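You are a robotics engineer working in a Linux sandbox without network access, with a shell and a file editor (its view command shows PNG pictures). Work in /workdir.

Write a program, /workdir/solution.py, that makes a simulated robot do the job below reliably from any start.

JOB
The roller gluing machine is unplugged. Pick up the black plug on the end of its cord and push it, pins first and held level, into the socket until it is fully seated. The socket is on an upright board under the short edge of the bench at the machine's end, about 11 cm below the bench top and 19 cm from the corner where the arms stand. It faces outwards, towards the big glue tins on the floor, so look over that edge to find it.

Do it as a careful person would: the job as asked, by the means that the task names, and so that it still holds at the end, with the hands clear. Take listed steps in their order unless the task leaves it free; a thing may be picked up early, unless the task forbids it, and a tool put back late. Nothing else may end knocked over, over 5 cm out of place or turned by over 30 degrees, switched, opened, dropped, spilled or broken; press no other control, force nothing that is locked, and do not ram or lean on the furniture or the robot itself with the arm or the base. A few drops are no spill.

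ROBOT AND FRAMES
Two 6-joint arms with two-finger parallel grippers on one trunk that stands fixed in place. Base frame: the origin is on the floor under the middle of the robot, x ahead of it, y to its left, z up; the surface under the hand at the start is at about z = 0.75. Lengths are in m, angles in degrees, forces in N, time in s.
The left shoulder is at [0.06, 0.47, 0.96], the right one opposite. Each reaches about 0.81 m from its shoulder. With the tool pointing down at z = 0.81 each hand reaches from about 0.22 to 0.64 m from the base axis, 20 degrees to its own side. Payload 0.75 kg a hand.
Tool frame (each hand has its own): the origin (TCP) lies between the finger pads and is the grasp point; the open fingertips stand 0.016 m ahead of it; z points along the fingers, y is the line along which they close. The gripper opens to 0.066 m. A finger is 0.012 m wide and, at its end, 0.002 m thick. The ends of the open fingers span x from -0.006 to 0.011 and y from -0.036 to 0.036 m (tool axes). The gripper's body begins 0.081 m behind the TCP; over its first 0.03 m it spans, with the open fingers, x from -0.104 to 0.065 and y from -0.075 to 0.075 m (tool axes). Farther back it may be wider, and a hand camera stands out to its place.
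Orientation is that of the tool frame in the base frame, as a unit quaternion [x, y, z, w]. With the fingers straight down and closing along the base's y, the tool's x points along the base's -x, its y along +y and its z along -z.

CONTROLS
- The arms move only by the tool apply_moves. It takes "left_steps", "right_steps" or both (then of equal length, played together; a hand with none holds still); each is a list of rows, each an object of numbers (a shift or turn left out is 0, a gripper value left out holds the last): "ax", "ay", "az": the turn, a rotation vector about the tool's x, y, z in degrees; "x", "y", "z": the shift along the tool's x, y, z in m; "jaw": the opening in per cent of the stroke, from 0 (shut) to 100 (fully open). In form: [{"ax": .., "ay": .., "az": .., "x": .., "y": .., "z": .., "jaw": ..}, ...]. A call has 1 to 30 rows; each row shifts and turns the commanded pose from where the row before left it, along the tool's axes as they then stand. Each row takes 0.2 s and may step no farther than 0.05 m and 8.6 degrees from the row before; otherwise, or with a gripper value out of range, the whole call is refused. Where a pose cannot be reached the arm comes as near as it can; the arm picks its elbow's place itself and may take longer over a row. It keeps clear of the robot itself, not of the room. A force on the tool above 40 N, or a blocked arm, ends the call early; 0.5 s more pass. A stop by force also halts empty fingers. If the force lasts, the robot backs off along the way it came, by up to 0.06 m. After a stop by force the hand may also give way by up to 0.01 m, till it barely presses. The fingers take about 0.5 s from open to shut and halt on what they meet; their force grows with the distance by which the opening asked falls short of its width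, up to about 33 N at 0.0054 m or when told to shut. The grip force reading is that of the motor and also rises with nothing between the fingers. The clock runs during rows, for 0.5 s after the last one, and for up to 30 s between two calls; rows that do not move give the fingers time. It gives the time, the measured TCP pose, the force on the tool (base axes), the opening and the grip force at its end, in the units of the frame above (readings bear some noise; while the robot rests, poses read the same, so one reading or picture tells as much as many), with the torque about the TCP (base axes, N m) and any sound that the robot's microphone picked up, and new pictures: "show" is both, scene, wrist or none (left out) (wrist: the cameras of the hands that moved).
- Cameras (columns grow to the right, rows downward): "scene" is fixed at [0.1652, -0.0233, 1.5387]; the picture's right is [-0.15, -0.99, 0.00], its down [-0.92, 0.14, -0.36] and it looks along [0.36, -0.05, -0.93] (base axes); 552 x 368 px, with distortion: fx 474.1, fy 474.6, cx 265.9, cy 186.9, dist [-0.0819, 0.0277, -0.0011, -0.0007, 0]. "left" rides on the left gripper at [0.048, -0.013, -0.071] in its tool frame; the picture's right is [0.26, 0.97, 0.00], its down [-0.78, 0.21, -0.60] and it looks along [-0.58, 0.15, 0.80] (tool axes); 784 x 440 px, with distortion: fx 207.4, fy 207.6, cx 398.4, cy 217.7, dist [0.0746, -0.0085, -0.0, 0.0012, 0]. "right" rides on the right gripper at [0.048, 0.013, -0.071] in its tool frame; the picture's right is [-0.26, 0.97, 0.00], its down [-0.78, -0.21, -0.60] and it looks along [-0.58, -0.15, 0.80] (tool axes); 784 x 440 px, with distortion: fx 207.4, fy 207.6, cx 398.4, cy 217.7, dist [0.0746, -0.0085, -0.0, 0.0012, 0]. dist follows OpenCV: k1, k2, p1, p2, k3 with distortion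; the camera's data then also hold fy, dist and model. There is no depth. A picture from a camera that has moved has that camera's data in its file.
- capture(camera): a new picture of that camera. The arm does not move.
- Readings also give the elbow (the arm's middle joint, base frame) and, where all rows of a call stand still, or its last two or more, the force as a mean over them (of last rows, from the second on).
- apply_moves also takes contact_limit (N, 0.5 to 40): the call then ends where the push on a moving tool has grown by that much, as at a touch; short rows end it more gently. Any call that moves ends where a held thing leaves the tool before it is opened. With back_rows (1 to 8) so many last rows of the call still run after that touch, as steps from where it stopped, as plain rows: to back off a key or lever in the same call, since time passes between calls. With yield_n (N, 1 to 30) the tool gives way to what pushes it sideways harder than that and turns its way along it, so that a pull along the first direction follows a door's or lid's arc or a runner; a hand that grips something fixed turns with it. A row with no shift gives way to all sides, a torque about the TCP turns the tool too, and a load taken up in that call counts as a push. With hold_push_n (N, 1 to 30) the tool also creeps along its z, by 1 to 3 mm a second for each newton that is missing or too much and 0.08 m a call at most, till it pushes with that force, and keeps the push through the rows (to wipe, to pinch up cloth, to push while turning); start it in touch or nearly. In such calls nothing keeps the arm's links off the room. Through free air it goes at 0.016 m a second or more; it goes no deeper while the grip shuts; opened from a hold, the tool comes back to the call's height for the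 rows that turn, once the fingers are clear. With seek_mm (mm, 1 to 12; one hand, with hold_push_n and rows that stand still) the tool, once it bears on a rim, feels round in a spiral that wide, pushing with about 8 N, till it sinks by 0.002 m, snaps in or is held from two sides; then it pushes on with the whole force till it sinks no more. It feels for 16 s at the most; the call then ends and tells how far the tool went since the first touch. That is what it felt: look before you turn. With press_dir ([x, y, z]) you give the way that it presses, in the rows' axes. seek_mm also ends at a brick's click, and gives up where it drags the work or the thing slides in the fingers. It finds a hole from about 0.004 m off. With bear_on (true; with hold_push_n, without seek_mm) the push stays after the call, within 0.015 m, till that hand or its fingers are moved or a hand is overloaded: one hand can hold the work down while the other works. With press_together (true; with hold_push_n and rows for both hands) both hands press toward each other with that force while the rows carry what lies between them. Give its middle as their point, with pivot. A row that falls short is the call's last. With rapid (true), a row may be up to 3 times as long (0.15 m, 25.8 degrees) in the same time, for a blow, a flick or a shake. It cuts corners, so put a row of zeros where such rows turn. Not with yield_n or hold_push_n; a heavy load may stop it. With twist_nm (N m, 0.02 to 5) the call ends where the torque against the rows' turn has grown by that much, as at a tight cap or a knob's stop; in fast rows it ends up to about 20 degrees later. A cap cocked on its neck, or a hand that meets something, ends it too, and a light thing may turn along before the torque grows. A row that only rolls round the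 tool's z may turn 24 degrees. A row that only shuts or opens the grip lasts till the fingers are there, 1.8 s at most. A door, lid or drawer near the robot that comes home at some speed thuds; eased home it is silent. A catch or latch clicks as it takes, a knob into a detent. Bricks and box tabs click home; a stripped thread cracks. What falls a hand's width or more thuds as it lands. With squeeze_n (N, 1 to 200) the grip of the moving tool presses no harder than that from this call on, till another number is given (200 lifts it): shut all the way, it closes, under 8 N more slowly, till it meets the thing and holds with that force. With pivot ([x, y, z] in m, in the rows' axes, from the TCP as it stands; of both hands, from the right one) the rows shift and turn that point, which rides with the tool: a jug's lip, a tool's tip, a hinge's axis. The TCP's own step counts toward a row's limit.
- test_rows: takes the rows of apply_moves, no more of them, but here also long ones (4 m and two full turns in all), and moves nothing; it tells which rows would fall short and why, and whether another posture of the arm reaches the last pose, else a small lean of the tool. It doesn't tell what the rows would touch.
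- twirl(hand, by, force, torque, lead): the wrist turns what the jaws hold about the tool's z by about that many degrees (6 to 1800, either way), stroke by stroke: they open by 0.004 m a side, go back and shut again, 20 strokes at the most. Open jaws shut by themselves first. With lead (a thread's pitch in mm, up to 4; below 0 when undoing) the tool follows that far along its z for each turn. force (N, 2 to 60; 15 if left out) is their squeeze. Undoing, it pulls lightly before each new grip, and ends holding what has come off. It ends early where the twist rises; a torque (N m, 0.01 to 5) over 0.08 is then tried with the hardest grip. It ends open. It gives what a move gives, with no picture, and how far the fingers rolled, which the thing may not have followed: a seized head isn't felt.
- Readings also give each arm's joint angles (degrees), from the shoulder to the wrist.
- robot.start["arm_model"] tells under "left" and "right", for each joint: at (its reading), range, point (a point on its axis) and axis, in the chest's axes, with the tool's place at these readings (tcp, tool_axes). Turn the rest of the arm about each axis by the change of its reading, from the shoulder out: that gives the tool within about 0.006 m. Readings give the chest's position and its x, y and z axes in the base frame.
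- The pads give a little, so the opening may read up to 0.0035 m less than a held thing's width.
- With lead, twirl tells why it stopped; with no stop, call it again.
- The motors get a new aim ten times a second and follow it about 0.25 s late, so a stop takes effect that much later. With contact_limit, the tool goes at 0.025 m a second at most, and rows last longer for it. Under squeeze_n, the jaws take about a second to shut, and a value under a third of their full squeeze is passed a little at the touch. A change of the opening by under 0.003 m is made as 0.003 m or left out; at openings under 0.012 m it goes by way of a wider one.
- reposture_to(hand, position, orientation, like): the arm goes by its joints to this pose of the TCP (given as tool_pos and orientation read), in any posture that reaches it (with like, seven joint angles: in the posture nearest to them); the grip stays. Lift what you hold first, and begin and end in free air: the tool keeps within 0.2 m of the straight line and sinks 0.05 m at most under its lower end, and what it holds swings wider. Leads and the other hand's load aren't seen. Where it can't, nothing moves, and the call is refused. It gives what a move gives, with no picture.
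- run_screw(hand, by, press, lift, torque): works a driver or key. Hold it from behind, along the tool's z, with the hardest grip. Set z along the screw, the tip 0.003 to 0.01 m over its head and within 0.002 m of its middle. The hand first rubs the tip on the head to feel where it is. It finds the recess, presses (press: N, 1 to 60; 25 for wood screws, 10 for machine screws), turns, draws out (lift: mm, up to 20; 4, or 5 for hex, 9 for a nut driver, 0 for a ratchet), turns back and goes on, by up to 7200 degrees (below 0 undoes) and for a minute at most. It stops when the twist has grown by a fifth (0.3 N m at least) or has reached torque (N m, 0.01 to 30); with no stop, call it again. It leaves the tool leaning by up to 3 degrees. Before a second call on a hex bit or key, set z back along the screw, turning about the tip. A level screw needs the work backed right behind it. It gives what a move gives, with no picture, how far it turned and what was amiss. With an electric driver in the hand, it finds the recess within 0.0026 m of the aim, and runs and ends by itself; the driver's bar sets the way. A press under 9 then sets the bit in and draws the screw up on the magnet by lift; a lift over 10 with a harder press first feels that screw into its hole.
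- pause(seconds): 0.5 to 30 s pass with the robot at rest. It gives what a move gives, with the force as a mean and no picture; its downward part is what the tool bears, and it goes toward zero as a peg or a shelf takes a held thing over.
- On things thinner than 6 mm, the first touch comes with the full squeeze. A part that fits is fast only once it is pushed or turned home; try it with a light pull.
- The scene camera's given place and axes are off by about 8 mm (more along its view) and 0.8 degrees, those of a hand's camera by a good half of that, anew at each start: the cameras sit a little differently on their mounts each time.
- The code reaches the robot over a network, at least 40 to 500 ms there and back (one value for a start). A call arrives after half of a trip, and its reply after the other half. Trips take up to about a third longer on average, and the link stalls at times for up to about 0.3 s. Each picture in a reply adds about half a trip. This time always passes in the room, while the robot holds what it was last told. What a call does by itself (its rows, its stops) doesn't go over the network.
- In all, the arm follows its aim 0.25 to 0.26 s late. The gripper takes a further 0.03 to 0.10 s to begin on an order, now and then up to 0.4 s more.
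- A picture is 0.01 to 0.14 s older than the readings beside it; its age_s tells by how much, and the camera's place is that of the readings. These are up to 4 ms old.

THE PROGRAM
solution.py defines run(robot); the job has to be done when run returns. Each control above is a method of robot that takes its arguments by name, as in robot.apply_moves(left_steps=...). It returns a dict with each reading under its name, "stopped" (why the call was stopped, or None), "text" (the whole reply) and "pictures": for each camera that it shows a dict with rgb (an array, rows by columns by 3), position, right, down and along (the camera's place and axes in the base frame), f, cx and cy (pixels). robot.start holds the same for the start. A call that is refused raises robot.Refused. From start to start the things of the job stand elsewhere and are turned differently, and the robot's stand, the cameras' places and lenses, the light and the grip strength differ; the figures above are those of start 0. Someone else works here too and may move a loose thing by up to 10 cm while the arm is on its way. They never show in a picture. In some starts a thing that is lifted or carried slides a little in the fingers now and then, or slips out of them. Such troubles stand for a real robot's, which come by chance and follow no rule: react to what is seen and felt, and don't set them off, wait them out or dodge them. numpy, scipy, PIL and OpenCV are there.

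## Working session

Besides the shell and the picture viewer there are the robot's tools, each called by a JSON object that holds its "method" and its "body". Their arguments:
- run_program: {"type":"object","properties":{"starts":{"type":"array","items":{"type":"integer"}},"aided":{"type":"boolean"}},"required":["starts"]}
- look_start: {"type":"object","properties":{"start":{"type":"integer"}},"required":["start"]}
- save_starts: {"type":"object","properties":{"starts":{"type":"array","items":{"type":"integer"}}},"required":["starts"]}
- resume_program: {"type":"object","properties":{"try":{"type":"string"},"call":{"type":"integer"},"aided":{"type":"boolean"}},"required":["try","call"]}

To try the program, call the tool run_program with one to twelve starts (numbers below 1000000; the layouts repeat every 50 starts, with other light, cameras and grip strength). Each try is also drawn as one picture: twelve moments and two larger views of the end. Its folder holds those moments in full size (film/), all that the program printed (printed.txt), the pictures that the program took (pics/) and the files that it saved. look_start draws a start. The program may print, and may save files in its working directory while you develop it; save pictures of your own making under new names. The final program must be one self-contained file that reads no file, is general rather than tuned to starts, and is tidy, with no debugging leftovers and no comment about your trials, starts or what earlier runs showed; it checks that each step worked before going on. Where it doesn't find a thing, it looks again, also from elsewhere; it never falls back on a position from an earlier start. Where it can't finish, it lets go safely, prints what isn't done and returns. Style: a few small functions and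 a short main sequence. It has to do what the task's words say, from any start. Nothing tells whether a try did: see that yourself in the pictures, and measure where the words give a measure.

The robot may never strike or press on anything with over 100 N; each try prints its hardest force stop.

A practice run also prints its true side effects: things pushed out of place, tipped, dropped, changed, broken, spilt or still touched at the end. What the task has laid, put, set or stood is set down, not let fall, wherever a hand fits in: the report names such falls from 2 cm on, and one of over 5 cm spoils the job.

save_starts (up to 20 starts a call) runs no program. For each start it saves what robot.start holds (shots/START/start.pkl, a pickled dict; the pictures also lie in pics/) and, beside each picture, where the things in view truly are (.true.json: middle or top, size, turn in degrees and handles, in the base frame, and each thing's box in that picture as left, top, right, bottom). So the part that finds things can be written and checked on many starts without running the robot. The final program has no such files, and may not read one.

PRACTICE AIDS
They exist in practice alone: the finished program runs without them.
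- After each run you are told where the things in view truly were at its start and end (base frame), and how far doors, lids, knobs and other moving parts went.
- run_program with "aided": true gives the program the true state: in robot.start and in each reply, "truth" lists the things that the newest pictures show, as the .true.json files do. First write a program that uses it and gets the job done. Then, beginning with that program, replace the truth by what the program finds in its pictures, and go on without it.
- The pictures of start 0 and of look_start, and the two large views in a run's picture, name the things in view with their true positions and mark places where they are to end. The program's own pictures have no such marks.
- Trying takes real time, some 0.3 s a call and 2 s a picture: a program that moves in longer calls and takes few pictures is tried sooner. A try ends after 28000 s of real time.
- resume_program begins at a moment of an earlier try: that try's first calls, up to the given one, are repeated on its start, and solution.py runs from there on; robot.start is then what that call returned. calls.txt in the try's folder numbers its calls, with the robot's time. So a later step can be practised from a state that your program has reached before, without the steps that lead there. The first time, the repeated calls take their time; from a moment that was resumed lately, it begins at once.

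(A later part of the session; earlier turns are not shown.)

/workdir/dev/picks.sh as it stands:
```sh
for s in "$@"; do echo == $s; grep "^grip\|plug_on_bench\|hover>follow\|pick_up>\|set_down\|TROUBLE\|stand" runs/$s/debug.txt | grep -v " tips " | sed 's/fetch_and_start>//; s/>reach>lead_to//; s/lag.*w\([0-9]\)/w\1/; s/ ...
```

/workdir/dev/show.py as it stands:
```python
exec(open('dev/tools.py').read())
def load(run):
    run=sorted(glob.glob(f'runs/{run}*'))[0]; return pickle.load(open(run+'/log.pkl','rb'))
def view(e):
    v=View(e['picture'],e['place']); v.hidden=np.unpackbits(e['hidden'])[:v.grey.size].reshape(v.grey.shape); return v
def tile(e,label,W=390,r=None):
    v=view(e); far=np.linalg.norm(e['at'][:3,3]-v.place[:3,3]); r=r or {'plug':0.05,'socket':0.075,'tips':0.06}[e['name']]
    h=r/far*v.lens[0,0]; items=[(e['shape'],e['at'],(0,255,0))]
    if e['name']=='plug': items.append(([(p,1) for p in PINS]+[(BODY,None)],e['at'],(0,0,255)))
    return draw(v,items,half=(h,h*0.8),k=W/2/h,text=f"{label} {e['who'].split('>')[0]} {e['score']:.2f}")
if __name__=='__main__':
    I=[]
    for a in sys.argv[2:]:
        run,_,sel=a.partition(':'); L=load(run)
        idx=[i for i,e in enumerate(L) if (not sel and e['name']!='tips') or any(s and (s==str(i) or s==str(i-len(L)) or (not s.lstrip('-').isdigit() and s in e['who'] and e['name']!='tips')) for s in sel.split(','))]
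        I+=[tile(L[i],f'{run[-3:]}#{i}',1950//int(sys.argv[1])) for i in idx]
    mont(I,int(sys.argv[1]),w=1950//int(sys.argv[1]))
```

```bash
cd /workdir && sed -n '331,$p' runs/053_start70/debug.txt | sed 's/fetch_and_start>//; s/>reach>lead_to//; s/{.*//; s/ d \[.*s)//; s/  */ /g' | cut -c1-200 | grep -v " tips 0\.\|find_socket\|pads\|track\|plug_in_fingers" | head -130
```

```text
 tips [-0.2 1. 8.2 0.5 10.3 0.3] 
 c194 start_pins>line_up>go left p[426.2 37.8 684.5] q[ 52. 54. 95.2 28.6 -13.6 -28.5] lag[ 0.1 0.7 -0.6 -2. -0.1 1.3] w9.6 F[-8.2 10.1 7.9] 
 tips [-1.5 1.7 6.4 0.5 10.5 0.6] 
 c196 start_pins>line_up>go left p[427.5 35.8 686.3] q[ 52.1 54. 94.8 29.4 -13.5 -29.3] lag[ 0.2 0.8 -0.6 -1.1 -0.5 0.7] w9.6 F[-8. 10.7 7.7] 
 tips [ 0.2 -0.1 4.1 0.3 10.5 0.1] 
 c198 start_pins>line_up>go left p[426.8 34.3 684.9] q[ 52.2 54.3 94.4 29.8 -13.2 -29.5] lag[ 0.3 0.7 -0.5 -0.7 -0.2 0.1] w9.6 F[-7.8 12.4 8.3] 
 tips [-1. 1.5 2.6 0.3 10.4 0.4] 
 c200 start_pins>line_up>go left p[427.3 34.6 685. ] q[ 52.2 54.2 94.2 32. -12.9 -32.1] lag[ 0.2 -1.6 -0.5 -2.1 -0.5 1.8] w9.6 F[ -0.9 3.1 -10. ] 
 tips [-0.7 1.6 3.1 0.6 10.4 0.3] 
 c202 start_pins>line_up>go left p[427.7 34.4 685. ] q[ 52.2 54.3 94.1 32.8 -12.8 -32.8] lag[ 0.2 -1.8 -0.6 -1.2 -0.1 0.7] w9.6 F[-2.9 3.2 -9.1] 
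 tips [-0.6 1.4 2.7 0.6 10.5 0.3] 
 c204 start_pins>line_up>go left p[427.7 34.4 685.3] q[ 52.2 54.2 94.1 32.9 -12.6 -33. ] lag[ 0.2 -1.9 -0.6 -0.6 -0.2 0.1] w9.6 F[ -2.4 2.5 -11.7] 
 tips [-0.8 1. 2.6 0.6 10.6 0.3] 
 c206 start_pins>line_up>go left p[428.2 32.2 686.2] q[ 52.3 54.3 93.7 33.2 -12.4 -33.3] lag[ 0.3 0.8 -0.7 -0.8 -0.2 0.4] w9.6 F[-8.6 10.9 9.6] 
 tips [-0.3 0. 1. 0.6 11.7 0.2] 
 c208 start_pins>slide_in>urge>press left p[428.6 32.1 686.3] q[ 52.4 54.3 93.6 34.8 -12.6 -35.1] lag[ 0.6 0.4 -0.6 -2.4 -0.1 2.1] w9.6 F[-6.6 13.7 7.9] 
 force 3
 tips [-0.2 -0. 1. 0.8 12.4 -0. ] 
 c210 start_pins>slide_in>urge>press left p[429.4 32.5 686.3] q[ 52.3 54.3 93.4 35.6 -12.4 -36.2] lag[ 0.9 0.3 -0.8 -2.5 -0.2 2.7] w9.6 F[-9.4 19.7 10.9] 
 force 5
 tips [ 0.1 -0. 1.7 1.2 12.3 -0.1] 
 c212 start_pins>slide_in>urge>press left p[429.5 32.3 686.4] q[ 52.3 54.3 93.4 35.3 -12.4 -36.1] lag[ 1.2 0.1 -1. -0.2 -0.2 0.5] w9.6 F[-5.9 17.4 9.9] 
 force 7
 tips [ 0.1 -0.1 1.6 1.2 12.6 -0.1] 
 c214 start_pins>go left p[423.4 45.6 686.6] q[ 53.4 53.3 96.8 42.9 -16.5 -34. ] lag[-0.1 -1.6 0.3 -1.1 -0.8 1.7] w9.6 F[ 8.8 -9.4 -14.3] 
 c215 start_pins>go left p[422.8 93.8 728.6] q[ 51.5 43.5 108.6 46.4 -20.3 -36.4] lag[-0.2 -1.3 -0. -0.7 -0.3 0.7] w9.6 F[ 6. -6.2 -14.1] 
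c216 t464 #123 start_pins>sight>follow socket 0.86 at [426.2 2.1 642.1] [-77.4 -86.8 -76.3] 
 tips [ 0.3 -42.5 60.6 0.3 0. 0.1] 
 c217 start_pins>go left p[424.3 65.1 702.3] q[ 53.9 50. 101.2 51.1 -21. -39.1] lag[ 0.1 1. -0.7 -0.8 -0.3 0.9] w9.6 F[-7.1 10.4 7.3] 
c218 t467 #125 start_pins>sight>follow socket 0.83 at [425.3 2.5 642.4] [-73.5 -86.8 -72.5] 
 tips [ 2. -16. 30.4 -0.2 0.4 -0. ] 
 c219 start_pins>go left p[421.2 50.1 689.2] q[ 55.6 53.1 97.2 56.9 -21.2 -43.4] lag[-0.1 0.9 -0.7 -1.5 -0.3 1.4] w9.6 F[-6. 7.8 9.1] 
c220 t470 #127 start_pins>sight>follow socket 0.80 at [424.9 3.4 642.6] [-72.8 -86.8 -71.9] 
 tips [-1. -3.3 14.5 0.1 -0.3 0.2] 
 c221 start_pins>line_up>go left p[429.3 43. 685.8] q[ 52.1 53.7 95.6 35.7 -14.6 -35. ] lag[-0.3 0.8 -0.7 -1.6 0.3 0.7] w9.6 F[-8.6 8.6 7.9] 
 tips [ 1.5 1.5 11. 1.8 11.3 0. ] 
 c223 start_pins>line_up>go left p[429. 40.5 685.5] q[ 51.8 53.9 95.4 29.9 -14.2 -30.1] lag[-0.2 0.9 -0.7 -1.6 -0.1 1.4] w9.6 F[-8.4 8.2 8.6] 
 tips [ 1. 1.5 9.1 1.1 12.1 0.2] 
 c225 start_pins>line_up>go left p[429.3 38. 685.2] q[ 51.8 54.2 95. 28.1 -14.1 -28. ] lag[-0.2 0.8 -0.5 -1.7 -0.4 1.3] w9.6 F[-9. 8.8 8.6] 
 tips [ 1.5 1.6 6.4 0.7 12.3 0. ] 
 c227 start_pins>line_up>go left p[428.4 36.9 685. ] q[ 52. 54.2 94.9 28.8 -14.2 -28.5] lag[ 0.1 0.7 -0.8 -1.1 0.1 0.7] w9.6 F[-6.5 9.3 5.4] 
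 tips [ 0.4 1.5 5.4 0.6 12.1 -0. ] 
 c229 start_pins>line_up>go left p[428.7 35.7 685.6] q[ 52. 54.2 94.6 29.4 -13.8 -29.2] lag[ 0.1 0.7 -0.7 -1. 0. 0.7] w9.6 F[-8.5 9.3 7.8] 
 tips [-0. 1. 4.1 0.7 12.3 0.1] 
 c231 start_pins>line_up>go left p[428.7 35.5 684.7] q[ 52. 54.4 94.4 29.9 -13.5 -29.5] lag[ 0.1 0.8 -0.8 -0.7 0.1 0.3] w9.6 F[-9.2 10.9 7.9] 
 tips [ 0.2 1.7 3.7 0.6 11.9 0.4] 
 c233 start_pins>line_up>go left p[428.7 35.2 684.7] q[ 52.1 54.4 94.3 30.5 -13.3 -30. ] lag[ 0.2 0.8 -0.8 -0.7 -0.1 0.1] w9.6 F[-8.9 10.4 8.5] 
 tips [-0. 1.7 3.4 0.5 12. 0.4] 
 c235 start_pins>line_up>go left p[428.5 35. 684.7] q[ 52.1 54.4 94.3 30.6 -13.3 -30. ] lag[ 0.1 0.8 -0.8 -0.7 0.2 -0. ] w9.6 F[-8.4 10.6 8.2] 
 tips [-0.2 1.7 3.1 0.5 11.9 0.3] 
 c237 start_pins>line_up>go left p[428.5 35. 684.7] q[ 52.1 54.4 94.3 30.6 -13.3 -30. ] lag[ 0.1 0.8 -0.8 -0.6 0.4 -0.1] w9.6 F[-8.4 9.5 7. ] 
 tips [-0.2 1.7 3.1 0.5 11.9 0.3] 
 c239 start_pins>line_up>go left p[426.9 34.3 682.9] q[ 52.2 54.5 93.9 31.6 -12.3 -31.4] lag[ 0.1 0.7 -0.5 -1.6 -0.5 1.2] w9.6 F[-7.3 9.1 7.3] 
 tips [-2.4 3.8 3.3 1.2 12.3 1. ] 
 c241 start_pins>slide_in>urge>press left p[428. 33.3 684.4] q[ 52.3 54.5 93.9 32.1 -13.1 -32.2] lag[ 0.3 0.2 -0.5 -0.6 -0.2 0.4] w9.6 F[-2.9 6.5 4.4] 
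 force 3
 tips [-1.6 2.9 2.6 2.2 13.5 0.7] 
 c243 start_pins>slide_in>urge>press left p[428.5 32.3 685.5] q[ 52.5 54.5 93.8 33. -13.5 -32.6] lag[ 0.6 0.2 -0.6 -1.3 -0.7 1.3] w9.6 F[-2.8 9. 5.3] 
 force 5
 tips [-1.7 2.6 2.6 3.7 13.8 1.7] 
 c245 start_pins>slide_in>urge>press left p[430.8 31.6 688. ] q[ 52.6 54.5 93.9 33.7 -14.8 -34.3] lag[ 1.1 0.1 -0.6 -1.2 -1. 3.5] w9.6 F[-1.1 14.9 7.2] 
 force 7
 tips [ 1.8 0.5 2.6 4.1 14.2 -0. ] 
 c247 start_pins>go left p[425.2 48.1 684.8] q[ 53.9 54. 97.4 41.8 -20.2 -29.9] lag[ 0.1 -1.7 0.3 -0.8 -0.6 1. ] w9.6 F[ 9.2 -9.2 -15.1] 
 c248 start_pins>go left p[421.2 92.2 727.5] q[ 52.3 44.4 109.8 40.6 -25.1 -27.5] lag[-0.3 -1.5 0.3 -0.4 -0.3 0.5] w9.4 F[ 7.3 -9.5 -13.5] 
c249 t511 #144 start_pins>sight>follow socket 0.85 at [424.9 0.4 643.4] [-82.1 -87. -80.7] 
 tips [ 2.2 -39. 61.6 1.1 -5.7 3.7] 
 c250 start_pins>go left p[418.6 62.9 702.3] q[ 54.1 50.9 104.5 33.1 -28.1 -24. ] lag[ 0.1 1. -0.6 -0.8 -1.1 0.7] w9.4 F[-5. 7.6 8.4] 
c251 t516 #146 start_pins>sight>follow socket 0.84 at [422.5 -0.9 644.4] [-90.3 -87. -88.9] 
 tips [ -6.6 -14.3 30.5 0.1 12.2 -1.6] 
 !! 252 start_pins>go>drive stopped in row 2 (left hand): the force on the tool passed its limit at 62 N (the readings are from after the stop); the commanded pose is now the measured one None []
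 c252 start_pins>go left p[421.4 54.1 690.8] q[ 57.4 54.3 98.4 55.7 -29.2 -35. ] lag[0. 0. 0. 0. 0. 0.] w9.4 F[ 4.3 -5.3 -3.4] 
TROUBLE the plug was not carried
 c253 clear_hands>go left p[422. 102.7 695.4] q[ 54.9 50.6 106.7 53.7 -31.8 -33.8] lag[-0.6 -1.2 0.1 -0.2 0.3 0.3] w9.4 F[ 6.5 -10.1 -14.1] 
 c254 clear_hands>go left p[423.3 104.5 859.3] q[ 55.1 24.7 113.7 81. -26.7 -65.1] lag[-0.8 -1.1 -0.1 0.9 1.4 -1.4] w9.1 F[ 7.4 -11.9 -10.8] 
 !! 255 clear_hands>set_down>drive None None ["left hand out of reach, approached as far as the arm can: row 13 (row 13: the arm can't take that pose from this posture; short by 0.007 m and 6.0 deg"]
 c255 clear_hands>set_down left p[384.2 15.2 850.3] q[ 54.8 28.7 104.9 79.7 -0.9 18.2] lag[0. 0. 0. 0. 0. 0.] w9.4 F[-6.8 8.5 7.5] 
 c256 clear_hands>set_down>go left p[333.8 -49.5 770.8] q[ 54. 46. 94.4 105.6 26. 73.1] lag[ 0. 0.1 0.2 -0. -0. 0.2] w9.1 F[-8.2 11. 6.9] 
 c257 clear_hands>grip left p[333.8 -50. 770.4] q[ 54. 46.2 94.2 105.2 26.1 73.8] lag[ 0. -0. 0.4 0.3 -0.1 -0.5] w29.3 F[-7.1 9.1 6.6] 
 c258 clear_hands>go left p[334. -14. 798.3] q[ 50.9 38.8 102.5 103.1 28.5 73.8] lag[-0.1 -2.3 1.2 0.3 -0.3 -0.7] w29.3 F[ 8.2 -11.9 -9.9] 
 c259 clear_hands left p[347.6 -27.8 909.3] q[ 50.7 27.2 103.1 103.6 28.7 73.7] lag[ 0.1 -2.1 0.6 -0.5 -0.4 0.2] w29.3 F[ 7.1 -11.4 -7.1] 
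 c260 clear_hands left p[ 332.7 448.8 1001.1] q[ 3.1 -16.2 118.5 1.9 75.8 3.2] lag[ 0.8 -1.8 -0.1 -1.9 1.2 0.8] w29.3 F[13.1 -1.9 1.9] 
 c261 clear_hands>grip right p[ 327.8 -451.1 1005.7] q[ 3.3 -17.3 118.6 1.1 76.9 3.1] lag[0. 0. 0. 0. 0. 0.] w66.0 F[-1.6 -0.8 -1.5] 
 c262 clear_hands>go right p[ 326.3 -451.1 1055.7] q[ 3.4 -20.3 111.7 0.9 84.4 3.4] lag[-0.2 -1.1 -0.5 0.1 0.4 -0.3] w66.0 F[ 2. 1.5 -9.5] 
 c263 clear_hands right p[ 299.3 -453.6 1108.6] q[ 3.3 -32.5 111.8 0.8 84.5 3.4] lag[-0.1 -1. -0.7 0.1 0.3 0. ] w66.0 F[ 1.4 -0.9 -9.2] 
 c264 clear_hands right p[ 331.3 -450. 1003.2] q[ 4.2 -16. 118. 0. 77. 4. ] lag[ 0.1 0.8 0.4 -0. -0.4 -0. ] w66.0 F[ 0.9 -1.5 7.2] 
c267 t553 #151 find_plug>plug_on_bench plug 0.54 at [342.4 -65.4 775.3] [-159.5 -34.3 -41.2] 
c267 t553 #152 find_plug>plug_on_bench plug 0.38 at [552.5 31.2 775.4] [-88.1 3.1 -64.7] 
 c268 find_plug>go right p[ 306.3 -140.9 882. ] q[ 55. 8.7 117.4 -6.4 35.3 14.6] lag[ 0.5 0.1 -0.4 0.3 -0.7 0.1] w66.0 F[ -6.8 -10.9 1.8] 
c269 t561 #154 find_plug>plug_on_bench plug 0.47 at [ 338.7 -100.3 794.3] [-52.4 -32.8 42.8] 
c269 t561 #155 find_plug>plug_on_bench plug 0.42 at [ 466.6 -238.9 785.5] [-53.8 -28.4 34.9] 
 c270 find_plug>go right p[ 227.6 -216.8 885.7] q[ 60.3 -9.8 139.7 -11.1 31.5 23.8] lag[ 0.2 -1.8 0.9 1.2 -0.6 -1. ] w66.0 F[ 7.8 10.4 -1.4] 
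c271 t578 #157 find_plug>plug_on_bench plug 0.52 at [ 335.3 -112. 777.7] [-163.5 -3.6 -1.7] 
c271 t578 #158 find_plug>plug_on_bench plug 0.63 at [ 499.4 -173.5 784.9] [37.1 7.7 1.3] 
DIRECT None
grip lean 30 side -0 flip -1 [ 43.3 49.8 66.5 -23.7 69.2 -74.7] [ 40.4 29.2 101.4 41.2 43.4 86.3] True
 c272 fetch>pick_up right p[ 509.7 -150.4 899.6] q[ 43.3 38.2 66.4 -23.8 69.7 -74.5] lag[-0.2 0. -0.4 0.1 -0.1 -0.2] w66.0 F[-16.6 -15.1 -1.8] 
 c273 fetch>pick_up>hover>go right p[ 495.4 -166.1 840.4] q[ 43.2 45.5 64.7 -23.2 74.8 -77. ] lag[-0.1 -0.1 -0. 0.2 0. -0.2] w66.0 F[-14. -12.8 0.8] 
c274 t594 #160 fetch>pick_up>plug_on_bench plug 0.15 at [ 497.4 -190.8 784.1] [ 62. -32. -35.2] 
c274 t594 #161 fetch>pick_up>plug_on_bench plug 0.17 at [ 511.6 -206.1 767.3] [38.6 6. 0.4] 
TROUBLE the plug is not where it was
 c275 clear_hands>go left p[449.4 205.2 739.2] q[10.3 58.3 95.1 84.6 73.3 64.4] lag[-0.9 -3. 1.3 -1.2 -0.5 -0. ] w66.0 F[ 10.4 -3. -13.2] 
 c276 clear_hands>go left p[455.5 208.1 903.9] q[ 9.7 33.5 103.1 81.4 75.8 80.2] lag[-0.2 -2.8 0.6 -1.2 -0.2 1. ] w66.0 F[14.5 -4.1 -9.3] 
 c277 clear_hands>grip left p[455.1 208.3 904.2] q[ 9.7 33.4 103.2 81.2 75.8 80.8] lag[-0.2 -2.7 0.6 -1.1 -0.2 0.4] w30.0 F[11.8 -3.3 -8.5] 
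 c278 clear_hands>go left p[462.6 254. 921.7] q[ 3.3 30.9 104.1 78.3 79.9 80.8] lag[-0.4 -2.8 0.6 -1.1 -0.1 0.3] w30.0 F[14.9 -1.3 -9.2] 
 c279 clear_hands left p[ 461.9 255.6 1009.8] q[ 3. 18.9 104.5 79.2 80.1 79.9] lag[-0.1 -2.8 0.2 -0.9 -0.4 0.8] w30.0 F[13.7 -0.9 -4.2] 
 c280 clear_hands left p[ 330.9 450. 1004.6] q[ 3. -17.1 118.6 1.7 76. 3.5] lag[ 0.9 -1.7 -0. -1.7 0.4 0.5] w30.0 F[12.4 -1. 3.7] 
 c281 clear_hands>grip right p[ 495.1 -166.2 839.7] q[ 43.2 45.5 64.7 -23.3 74.8 -77. ] lag[-0.1 -0.1 -0.1 0.3 0. -0.2] w66.0 F[-16. -14.7 0.6] 
 c282 clear_hands>go right p[ 483.7 -151.6 874.9] q[ 45.3 43. 62.4 -23. 79.5 -77.3] lag[ 0.2 -2.8 0. 0.2 -0.1 -0. ] w66.0 F[-0.6 -0.9 -8.6] 
 c283 clear_hands right p[ 487.4 -147.3 981.8] q[ 45.4 31.3 62.8 -23.2 79.4 -77.4] lag[ 0.1 -2.4 -0.3 0.2 -0. 0.1] w66.0 F[ 4. 2.2 -7.5] 
 c284 clear_hands right p[ 331.6 -451.9 1006.8] q[ 4. -17.1 118.2 -0.3 76.4 3.7] lag[-0.3 -1.2 0.4 0.3 0.1 0.3] w66.0 F[12.4 1.6 3.3] 
c287 t629 #166 find_plug>plug_on_bench plug 0.40 at [551.9 30.6 773.9] [-89. 0.5 -67.8] 
c287 t629 #167 find_plug>plug_on_bench plug 0.54 at [342.3 -65.6 775. ] [-159.5 -35.5 -41.2] 
 c288 find_plug>go right p[ 304.1 -141.9 885.4] q[ 55.4 7.9 117.9 -7.2 35.4 15.4] lag[ 0.2 0.2 -0.5 1. -0.6 -0.7] w66.0 F[ -6.3 -10.8 1.4] 
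c289 t637 #169 find_plug>plug_on_bench plug 0.47 at [ 338.1 -100.3 794.6] [-52. -33.4 42.2] 
c289 t637 #170 find_plug>plug_on_bench plug 0.44 at [ 461.9 -238.1 790.8] [-59.7 -24. 32.8] 
 c290 find_plug>go right p[ 226.5 -217.7 889.2] q[ 60.3 -10.7 139.8 -10.5 32. 23.2] lag[ 0.2 -1.6 0.9 0.6 -0.9 -0.4] w66.0 F[ 7.3 10.7 -1.5] 
c291 t656 #172 find_plug>plug_on_bench plug 0.56 at [368.2 -90.1 754.4] [-130.8 -2.6 -0.9] 
c291 t656 #173 find_plug>plug_on_bench plug 0.62 at [ 490.9 -177.1 790.7] [42.3 19.2 26.6] 
DIRECT None
grip lean 45 side -0 flip -1 [ 45.2 62.2 44.1 -26.4 95.3 -99.2] [ 35. 31.4 106.1 65.8 46.8 60.6] True
 c292 fetch>pick_up right p[ 500.7 -153. 904.8] q[ 45.2 50.4 44.3 -26.5 95.1 -98.7] lag[-0.2 0. -0.6 0.1 0.2 -0.5] w66.0 F[-22. -21.6 -3.2] 
 c293 fetch>pick_up>hover>go right p[ 486.8 -170.1 846.4] q[ 45. 58.2 42.6 -27.1 100.1 -101.5] lag[-0. -0. -0.4 0.3 0.2 -0.2] w66.0 F[-21.8 -20.9 0.2] 
c294 t673 #175 fetch>pick_up>plug_on_bench plug 0.15 at [ 487.7 -193. 804.1] [ 61.9 20.7 -48. ] 
c294 t673 #176 fetch>pick_up>plug_on_bench plug 0.18 at [ 505.1 -206.7 783.4] [44.9 17. 29.8] 
TROUBLE the plug is not where it was
 c295 clear_hands>go left p[450.6 205.7 742.7] q[10.3 57.5 95.7 84.7 72.7 64.5] lag[-0.8 -3.1 1.3 -1.3 -0.5 -0.2] w66.0 F[ 11.1 -3.3 -13.2] 
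 c296 clear_hands>go left p[455.7 207.8 904.7] q[ 9.8 33. 103.2 80.9 75.2 81.1] lag[-0.3 -2.8 0.7 -1. -0.3 0.6] w66.0 F[13.2 -3.9 -7.9] 
 c297 clear_hands>grip left p[455.4 208. 905.1] q[ 9.8 33. 103.2 80.9 75.3 81.3] lag[-0.3 -2.7 0.7 -1. -0.4 0.4] w30.0 F[11.7 -3.3 -8.7] 
 c298 clear_hands>go left p[463.1 255.8 921.7] q[ 3.1 30.6 104.1 77.9 79.5 81.2] lag[-0.3 -2.8 0.7 -0.9 -0.4 0.4] w30.0 F[14.3 -1.9 -8.7] 
```

View /workdir/runs/053_start70/film.png

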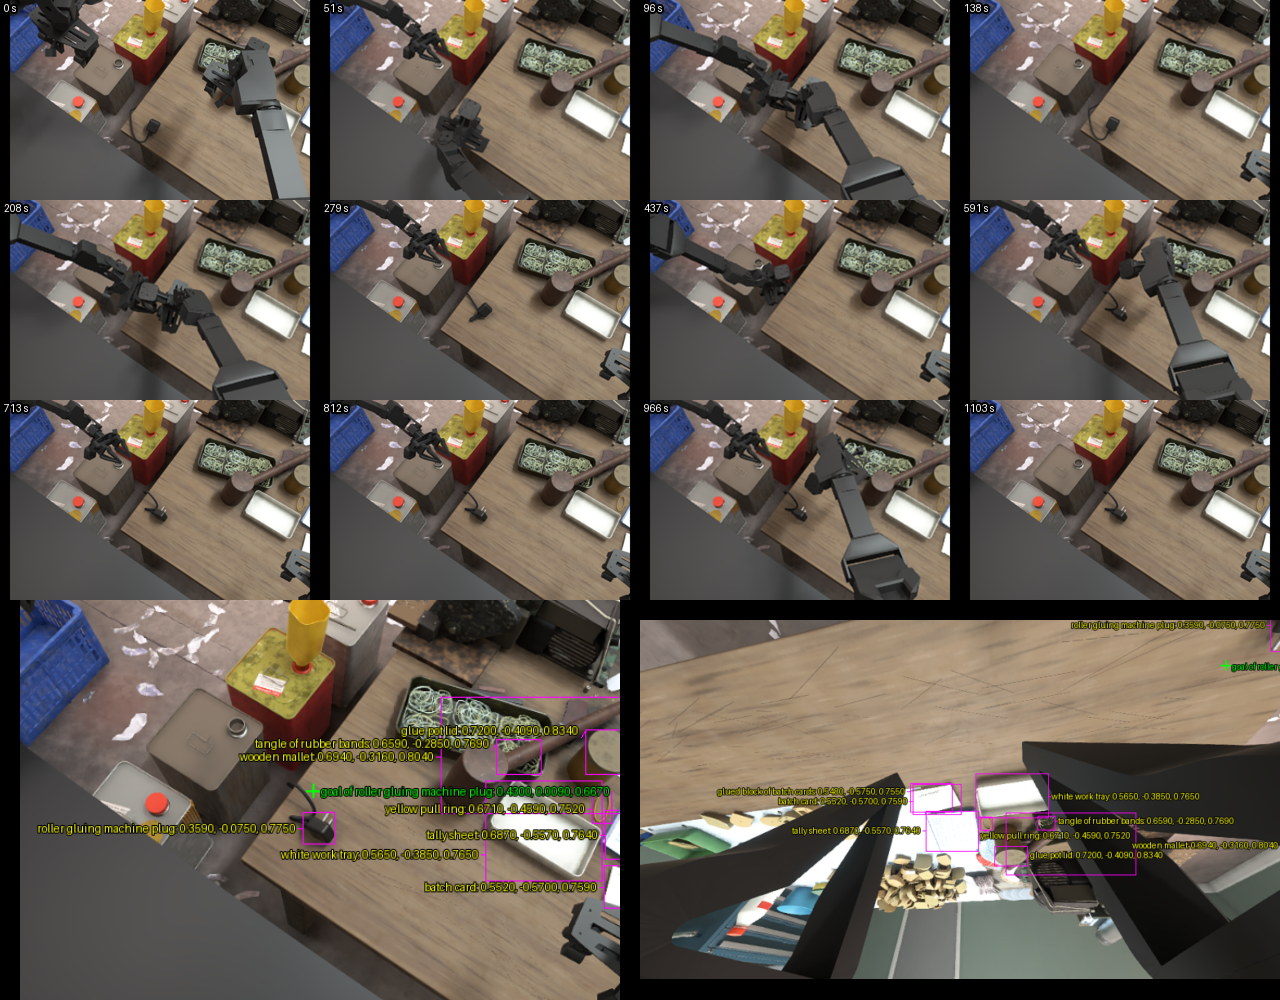

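```bash
cd /workdir && sh dev/picks.sh 053_start87 | head -70; grep -n '!!\|TROUBLE\|held' runs/053_start129/debug.txt runs/053_start84/debug.txt runs/053_start59/debug.txt | cut -c1-250
```

```text
== 053_start87
c4 t8 #4 find_plug>plug_on_bench plug 0.74 at [572.8 -13.6 775.4] [119.8 13.9 46.2] 
c6 t14 #6 find_plug>plug_on_bench plug 0.63 at [579.2 -9.4 783.1] [105.6 -32.5 33.9] 
c6 t14 #7 find_plug>plug_on_bench plug 0.58 at [ 646. -137.6 785.3] [-141.3 -28.5 -35. ] 
c6 t14 #8 find_plug>plug_on_bench plug 0.45 at [575.5 -13.2 792.6] [122.6 10. 42.9] 
grip lean 45 side -25 flip 1 [ 53.5 67.9 61.5 -112.4 47.7 125.4] [ 31.1 63.8 41.1 48.3 79.9 -78.1] True
 c7 fetch>pick_up right p[581.6 6.4 926.9] q[ 53.5 55.8 61.6 -111.7 47.2 124.7] w65.9 F[-0.6 0.4 4.7] 
 c8 fetch>pick_up>hover>go right p[568.1 -9.1 833.9] q[ 53.6 60.9 65.7 -110.4 46.6 121.9] w65.9 F[1.4 3.4 2.1] 
c9 t35 #10 fetch>pick_up>plug_on_bench plug 0.36 at [587.7 -14.6 779.4] [-24.5 4.4 -68.3] 
c9 t35 #11 fetch>pick_up>plug_on_bench plug 0.25 at [608.4 -34.2 799. ] [ 99.4 -29.7 26.2] 
TROUBLE the plug is not where it was
c22 t75 #16 find_plug>plug_on_bench plug 0.74 at [572.9 -13.6 775.7] [119.6 14. 46.1] 
c24 t82 #18 find_plug>plug_on_bench plug 0.64 at [578.5 -9.8 783.6] [105.7 -32.8 34. ] 
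c24 t82 #19 find_plug>plug_on_bench plug 0.58 at [ 661.4 -141.7 771.2] [33. 22.7 33.8] 
c24 t82 #20 find_plug>plug_on_bench plug 0.47 at [576.6 -12. 790.4] [119.9 8.7 40.7] 
grip lean 45 side -25 flip 1 [ 53.6 67.8 61.9 -112.9 48. 125.8] [ 31.1 63.8 41.1 48.3 79.9 -78.1] True
 c25 fetch>pick_up right p[581.9 7.8 930.2] q[ 53.6 55.9 61.2 -112. 47.4 124.6] w65.9 F[ 0.2 -0.5 3.9] 
 c26 fetch>pick_up>hover>go right p[568.4 -10.3 837.3] q[ 53.6 60.5 66. -110.8 46.9 122. ] w65.9 F[1. 2.3 3.1] 
c27 t100 #22 fetch>pick_up>plug_on_bench plug 0.43 at [591.3 -10.9 772.6] [-137.3 23.5 -4. ] 
c27 t100 #23 fetch>pick_up>plug_on_bench plug 0.25 at [601.6 -33.9 799.9] [ 92.2 -32.3 30.1] 
TROUBLE the plug is not where it was
c40 t139 #28 find_plug>plug_on_bench plug 0.74 at [573. -13.8 776.1] [120.4 -0.6 0.1] 
c42 t146 #30 find_plug>plug_on_bench plug 0.67 at [578.7 -9.2 783.3] [105.6 -32.1 34.2] 
c42 t146 #31 find_plug>plug_on_bench plug 0.61 at [ 635.2 -132.7 792.8] [33. 24.3 33.4] 
c42 t146 #32 find_plug>plug_on_bench plug 0.81 at [580.9 -8.3 781.2] [113.7 0.8 -4.1] 
grip lean 30 side -0 flip 1 [43.4 67.5 33.6 -8. 50.5 24.3] [ 36.6 52.6 55.8 31.3 63.4 -80.7] True
 c43 fetch>pick_up right p[589.8 2.9 932.5] q[43.4 56. 33. -7.4 51.2 23.6] w65.9 F[-21.2 -20.3 -1.7] 
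 c44 fetch>pick_up>hover>go right p[574.4 -11.8 838.8] q[43.5 63.7 31.3 -7.5 56.8 23.2] w65.9 F[-19.3 -17.3 1.8] 
c45 t162 #34 fetch>pick_up>plug_on_bench plug 0.86 at [579.7 -9.9 779.6] [114.4 1.5 -5.8] 
c45 t162 #35 fetch>pick_up>plug_on_bench plug 0.86 at [579.7 -9.9 779.6] [114.4 1.5 -5.8] 
 c46 fetch>pick_up>hover>go right p[573.8 -8.2 812.7] q[43.1 64.6 34.7 -5.3 51.3 22.4] w65.9 F[3.2 3.9 3.8] 
c47 t169 #37 fetch>pick_up>follow plug 0.82 at [582.2 -12.8 779.6] [114.3 1.7 -6.5] 
 c48 fetch>pick_up>go right p[576.9 -14.2 788.5] q[42.3 66.8 34.7 -4.3 49.8 21.7] w65.9 F[-3.1 -1.2 4. ] 
 c49 fetch>pick_up>go right p[579.3 -14.7 792.6] q[42. 66.8 34.1 -3.6 50.2 21. ] w65.9 F[-19.1 -17. 0.8] 
 c50 fetch>pick_up>go right p[579.1 -15. 789.3] q[42.1 66.8 34.8 -3.9 49.3 21.3] w65.9 F[16.3 13.3 -0.9] 
 c51 fetch>pick_up>go right p[578.5 -14.5 788.9] q[42.2 66.8 34.8 -4.1 49.4 21.5] w65.9 F[-8.6 -9.2 -2.3] 
 c52 fetch>pick_up>go right p[578. -14.6 789.8] q[42.2 66.6 34.9 -4. 49.5 21.4] w65.9 F[-12.2 -13.1 -1.1] 
 c53 fetch>pick_up>take>grip right p[578.9 -13.6 789.6] q[42.2 66.8 34.7 -4.1 49.2 21.2] w35.3 F[ 7.7 6.7 -0.8] 
 c54 fetch>pick_up>go right p[575.4 -16.4 814.1] q[42.3 64.7 33.8 -4. 53.8 21.2] w35.3 F[-1.8 -2.3 -9.5] 
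 c55 fetch>pick_up>carry_low right p[547.8 -23.8 823.2] q[ 40.5 59.6 40.8 7.8 57.1 -12.7] w35.3 F[25.2 21.6 -5.3] 
 c56 fetch>pick_up>carry_low right p[516.9 -32.7 827. ] q[ 38.6 55.4 48.5 19. 59.9 -46.1] w35.3 F[19.5 15.7 -7.1] 
 c57 fetch>pick_up>carry_low right p[484.3 -41.1 828. ] q[ 36.5 52.7 55.4 30.9 63.7 -80.1] w35.3 F[10.6 8.8 -7.6] 
runs/053_start129/debug.txt:45:   held [ 0.6 -1.  -2.5  1.3 -0.5 -0.1]
runs/053_start129/debug.txt:49:   held [ 0.1 -0.1 -2.5  1.6  8.6  1.7]
runs/053_start129/debug.txt:147:  !! 74 press_home>push>press>drive stopped in row 3 (left hand): the force on the tool passed its limit at 40 N (the readings are from after the stop); the commanded pose is now the measured one None []
runs/053_start129/debug.txt:168:  !! 87 press_home>push>press>drive stopped in row 3 (left hand): the force on the tool passed its limit at 40 N (the readings are from after the stop); the commanded pose is now the measured one None []
runs/053_start129/debug.txt:188:  !! 99 press_home>push>press>drive stopped in row 3 (left hand): the force on the tool passed its limit at 40 N (the readings are from after the stop); the commanded pose is now the measured one None []
runs/053_start129/debug.txt:208:  !! 111 press_home>push>press>drive None snap []
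runs/053_start84/debug.txt:42:TROUBLE the plug is not where it should be
runs/053_start84/debug.txt:105:   held [-1.5 -0.4 -0.9  1.  -2.2 -0.3]
runs/053_start84/debug.txt:109:   held [-0.1  0.2  0.8  2.3 -2.3  1.1]
runs/053_start84/debug.txt:188:  !! 111 press_home>push>press>drive None snap []
runs/053_start59/debug.txt:48:   held [-0.2  0.8 -1.  -0.2 -1.4 -1.2]
runs/053_start59/debug.txt:52:   held [ 0.4  1.3 -2.6 -0.8  3.3 -0.3]
runs/053_start59/debug.txt:281:  !! 145 press_home>push>press>drive None snap []
```

```bash
cd /workdir && for r in runs/04[1-9]* runs/05*; do echo "$(basename $r) $(grep '   held' $r/debug.txt | sed 's/.*held//; s/[][]//g' | awk '{printf "%s ", $5}') | $(tail -1 $r/printed.txt | cut -c1-30) n=$(grep -c 'start_pins>sight>follow' $r/debug.txt)"; done
```

```text
041_start214 -5.1 -5.9  | The plug is seated in the sock n=3
041_start215 -1.3 -0.6  | The plug is seated in the sock n=9
041_start216 -1.5 -8.3  | The plug is seated in the sock n=6
041_start218 -3.3 -3.6  | The plug is seated in the sock n=6
041_start219 -6.6 -5.8  | The plug is seated in the sock n=9
041_start220 -7.3 -6.7 -1. 27. -2.3 20. -0.9 22.9  | The plug is not seated: the pl n=15
041_start221 -1.6 -1.5  | The plug is seated in the sock n=6
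041_start222 -3.3 -3.7  | The plug is seated in the sock n=3
041_start223 -1.3 -1.8  | The plug is seated in the sock n=3
041_start224 -1.7 -2.1  | The plug is seated in the sock n=6
042_start201 -1.7 -6.3  | The plug is seated in the sock n=3
042_start205 -1.5 -1.1  | The plug is seated in the sock n=3
042_start209 -2.2 -1.5  | The plug is seated in the sock n=6
042_start211 -1.6 -6.3  | The plug is seated in the sock n=3
042_start215 -1.5 -1.4  | The plug is seated in the sock n=3
042_start220 -7. -9.4  | The plug is seated in the sock n=3
042_start225 -1.2 -5.6  | The plug is seated in the sock n=3
042_start226 -3.4 -3.  | The plug is seated in the sock n=3
042_start227 -1.2 -1.2  | The plug is seated in the sock n=9
042_start228 -2.7 -2.7  | The plug is seated in the sock n=3
042_start79 -1.4 -1.3  | The plug is seated in the sock n=3
043_start30  | The plug is seated in the sock n=
043_start31  | The plug is seated in the sock n=
043_start32  | The plug is seated in the sock n=
043_start33  | The plug is not seated: the pl n=
043_start34  | The plug is not seated: the pl n=
043_start35  | The plug is seated in the sock n=
043_start36  | The plug is seated in the sock n=
043_start37  | The plug is not seated: the pl n=
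043_start38  | The plug is seated in the sock n=
043_start39  | The plug is seated in the sock n=
044_start30 -2. -1.8  | The plug is seated in the sock n=3
044_start33  | The plug is not seated: the pl n=0
044_start34 -3.2 -9.6  | The plug is seated in the sock n=3
044_start37 -1.8 -3.6  | The plug is seated in the sock n=3
046_start11 -0.2 0.5 2.1 2.5  | ok(t25); ok(t2); ok(t2); HAND( n=0
046_start20  | plug left the right hand; ok(t n=0
046_start3  | plug had to be stood up first; n=0
046_start30  | ok(t45); ok(t14); ok(t25); ok( n=0
046_start33 -1.9  | ok(t4); ok(t31); ok(t13); ok(t n=0
046_start37 -0.6 -0.8 0.3 -1.2  | ok(t1); HAND(t53); HAND(t48);  n=0
047_start3  | [-54. -47.  -2.] T-55/45 | 0,0 n=0
047_start8  | [-57. -46. -10.] T-54/45 | 0,0 n=0
048_start3  | The plug is not seated: the pl n=0
048_start30 -1.8 -1.1  | The plug is seated in the sock n=3
048_start33 -4.2 -8.2  | The plug is seated in the sock n=3
048_start34 -2.2 -4.2  | The plug is seated in the sock n=3
048_start37 -1.4 -6.1  | The plug is seated in the sock n=3
048_start8 -0.4 -9.1  | The plug is seated in the sock n=3
049_start3 -1.9 -3.3 -6.1  | The plug is seated in the sock n=3
049_start53 -6.9 -7.1  | The plug is seated in the sock n=3
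049_start58 -4.4 -9.1  | The plug is seated in the sock n=3
049_start8 -2.1 -1.1  | The plug is seated in the sock n=3
050_start103 -3.9 -3.3  | The plug is seated in the sock n=3
050_start108 -2.9 -1.7  | The plug is seated in the sock n=3
050_start3 -2.5 -1.7  | The plug is seated in the sock n=3
050_start53 -1.3 -0.5  | The plug is seated in the sock n=3
051_start153 -1. -3.4 3.8  | The plug is seated in the sock n=15
051_start3 -0.8 2.6  | The plug is seated in the sock n=3
051_start8 -2.7 -1.7  | The plug is seated in the sock n=3
052_start15 -1.6 -3.5 -3.9 0.4  | ok(t27); HAND(t49,f0.30); HAND n=0
052_start20 6.5 1.3 -0.7  | ok(t30); plug left the right h n=0
052_start3 -3. -6.3 -3.4 -3.3 -2.1  | DIRECT(t45,f0.28); plug had to n=0
052_start9 -3. -3.7 -2.6  | ok(t6); ok(t12); HAND(t13,f0.2 n=0
053_start129 -0.5 8.6  | The plug is seated in the sock n=3
053_start134 -3.1 -4.2  | The plug is seated in the sock n=3
053_start59 -1.4 3.3  | The plug is seated in the sock n=6
053_start70 2.5 24.2 4.6 18.  | The plug is not seated: the pl n=11
053_start80 -3.9 -8.  | The plug is seated in the sock n=3
053_start81 -2.1 -1.9  | The plug is seated in the sock n=3
053_start82 -1.9 -4.5  | The plug is seated in the sock n=3
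053_start83 -2.1 -2.2  | The plug is seated in the sock n=3
053_start84 -2.2 -2.3  | The plug is seated in the sock n=3
053_start87 -2.5 -2.5  | The plug is seated in the sock n=3grep: runs/043_start30/debug.txt: No such file or directory
grep: runs/043_start30/debug.txt: No such file or directory
grep: runs/043_start31/debug.txt: No such file or directory
grep: runs/043_start31/debug.txt: No such file or directory
grep: runs/043_start32/debug.txt: No such file or directory
grep: runs/043_start32/debug.txt: No such file or directory
grep: runs/043_start33/debug.txt: No such file or directory
grep: runs/043_start33/debug.txt: No such file or directory
grep: runs/043_start34/debug.txt: No such file or directory
grep: runs/043_start34/debug.txt: No such file or directory
grep: runs/043_start35/debug.txt: No such file or directory
grep: runs/043_start35/debug.txt: No such file or directory
grep: runs/043_start36/debug.txt: No such file or directory
grep: runs/043_start36/debug.txt: No such file or directory
grep: runs/043_start37/debug.txt: No such file or directory
grep: runs/043_start37/debug.txt: No such file or directory
grep: runs/043_start38/debug.txt: No such file or directory
grep: runs/043_start38/debug.txt: No such file or directory
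grep: runs/043_start39/debug.txt: No such file or directory
grep: runs/043_start39/debug.txt: No such file or directory
```

```bash
cd /workdir && python dev/show.py 4 053_start87:4,6,7,8,10,28,32,34 053_start70:151,154,157,158,66,69,73
```

```text
(no output)
```

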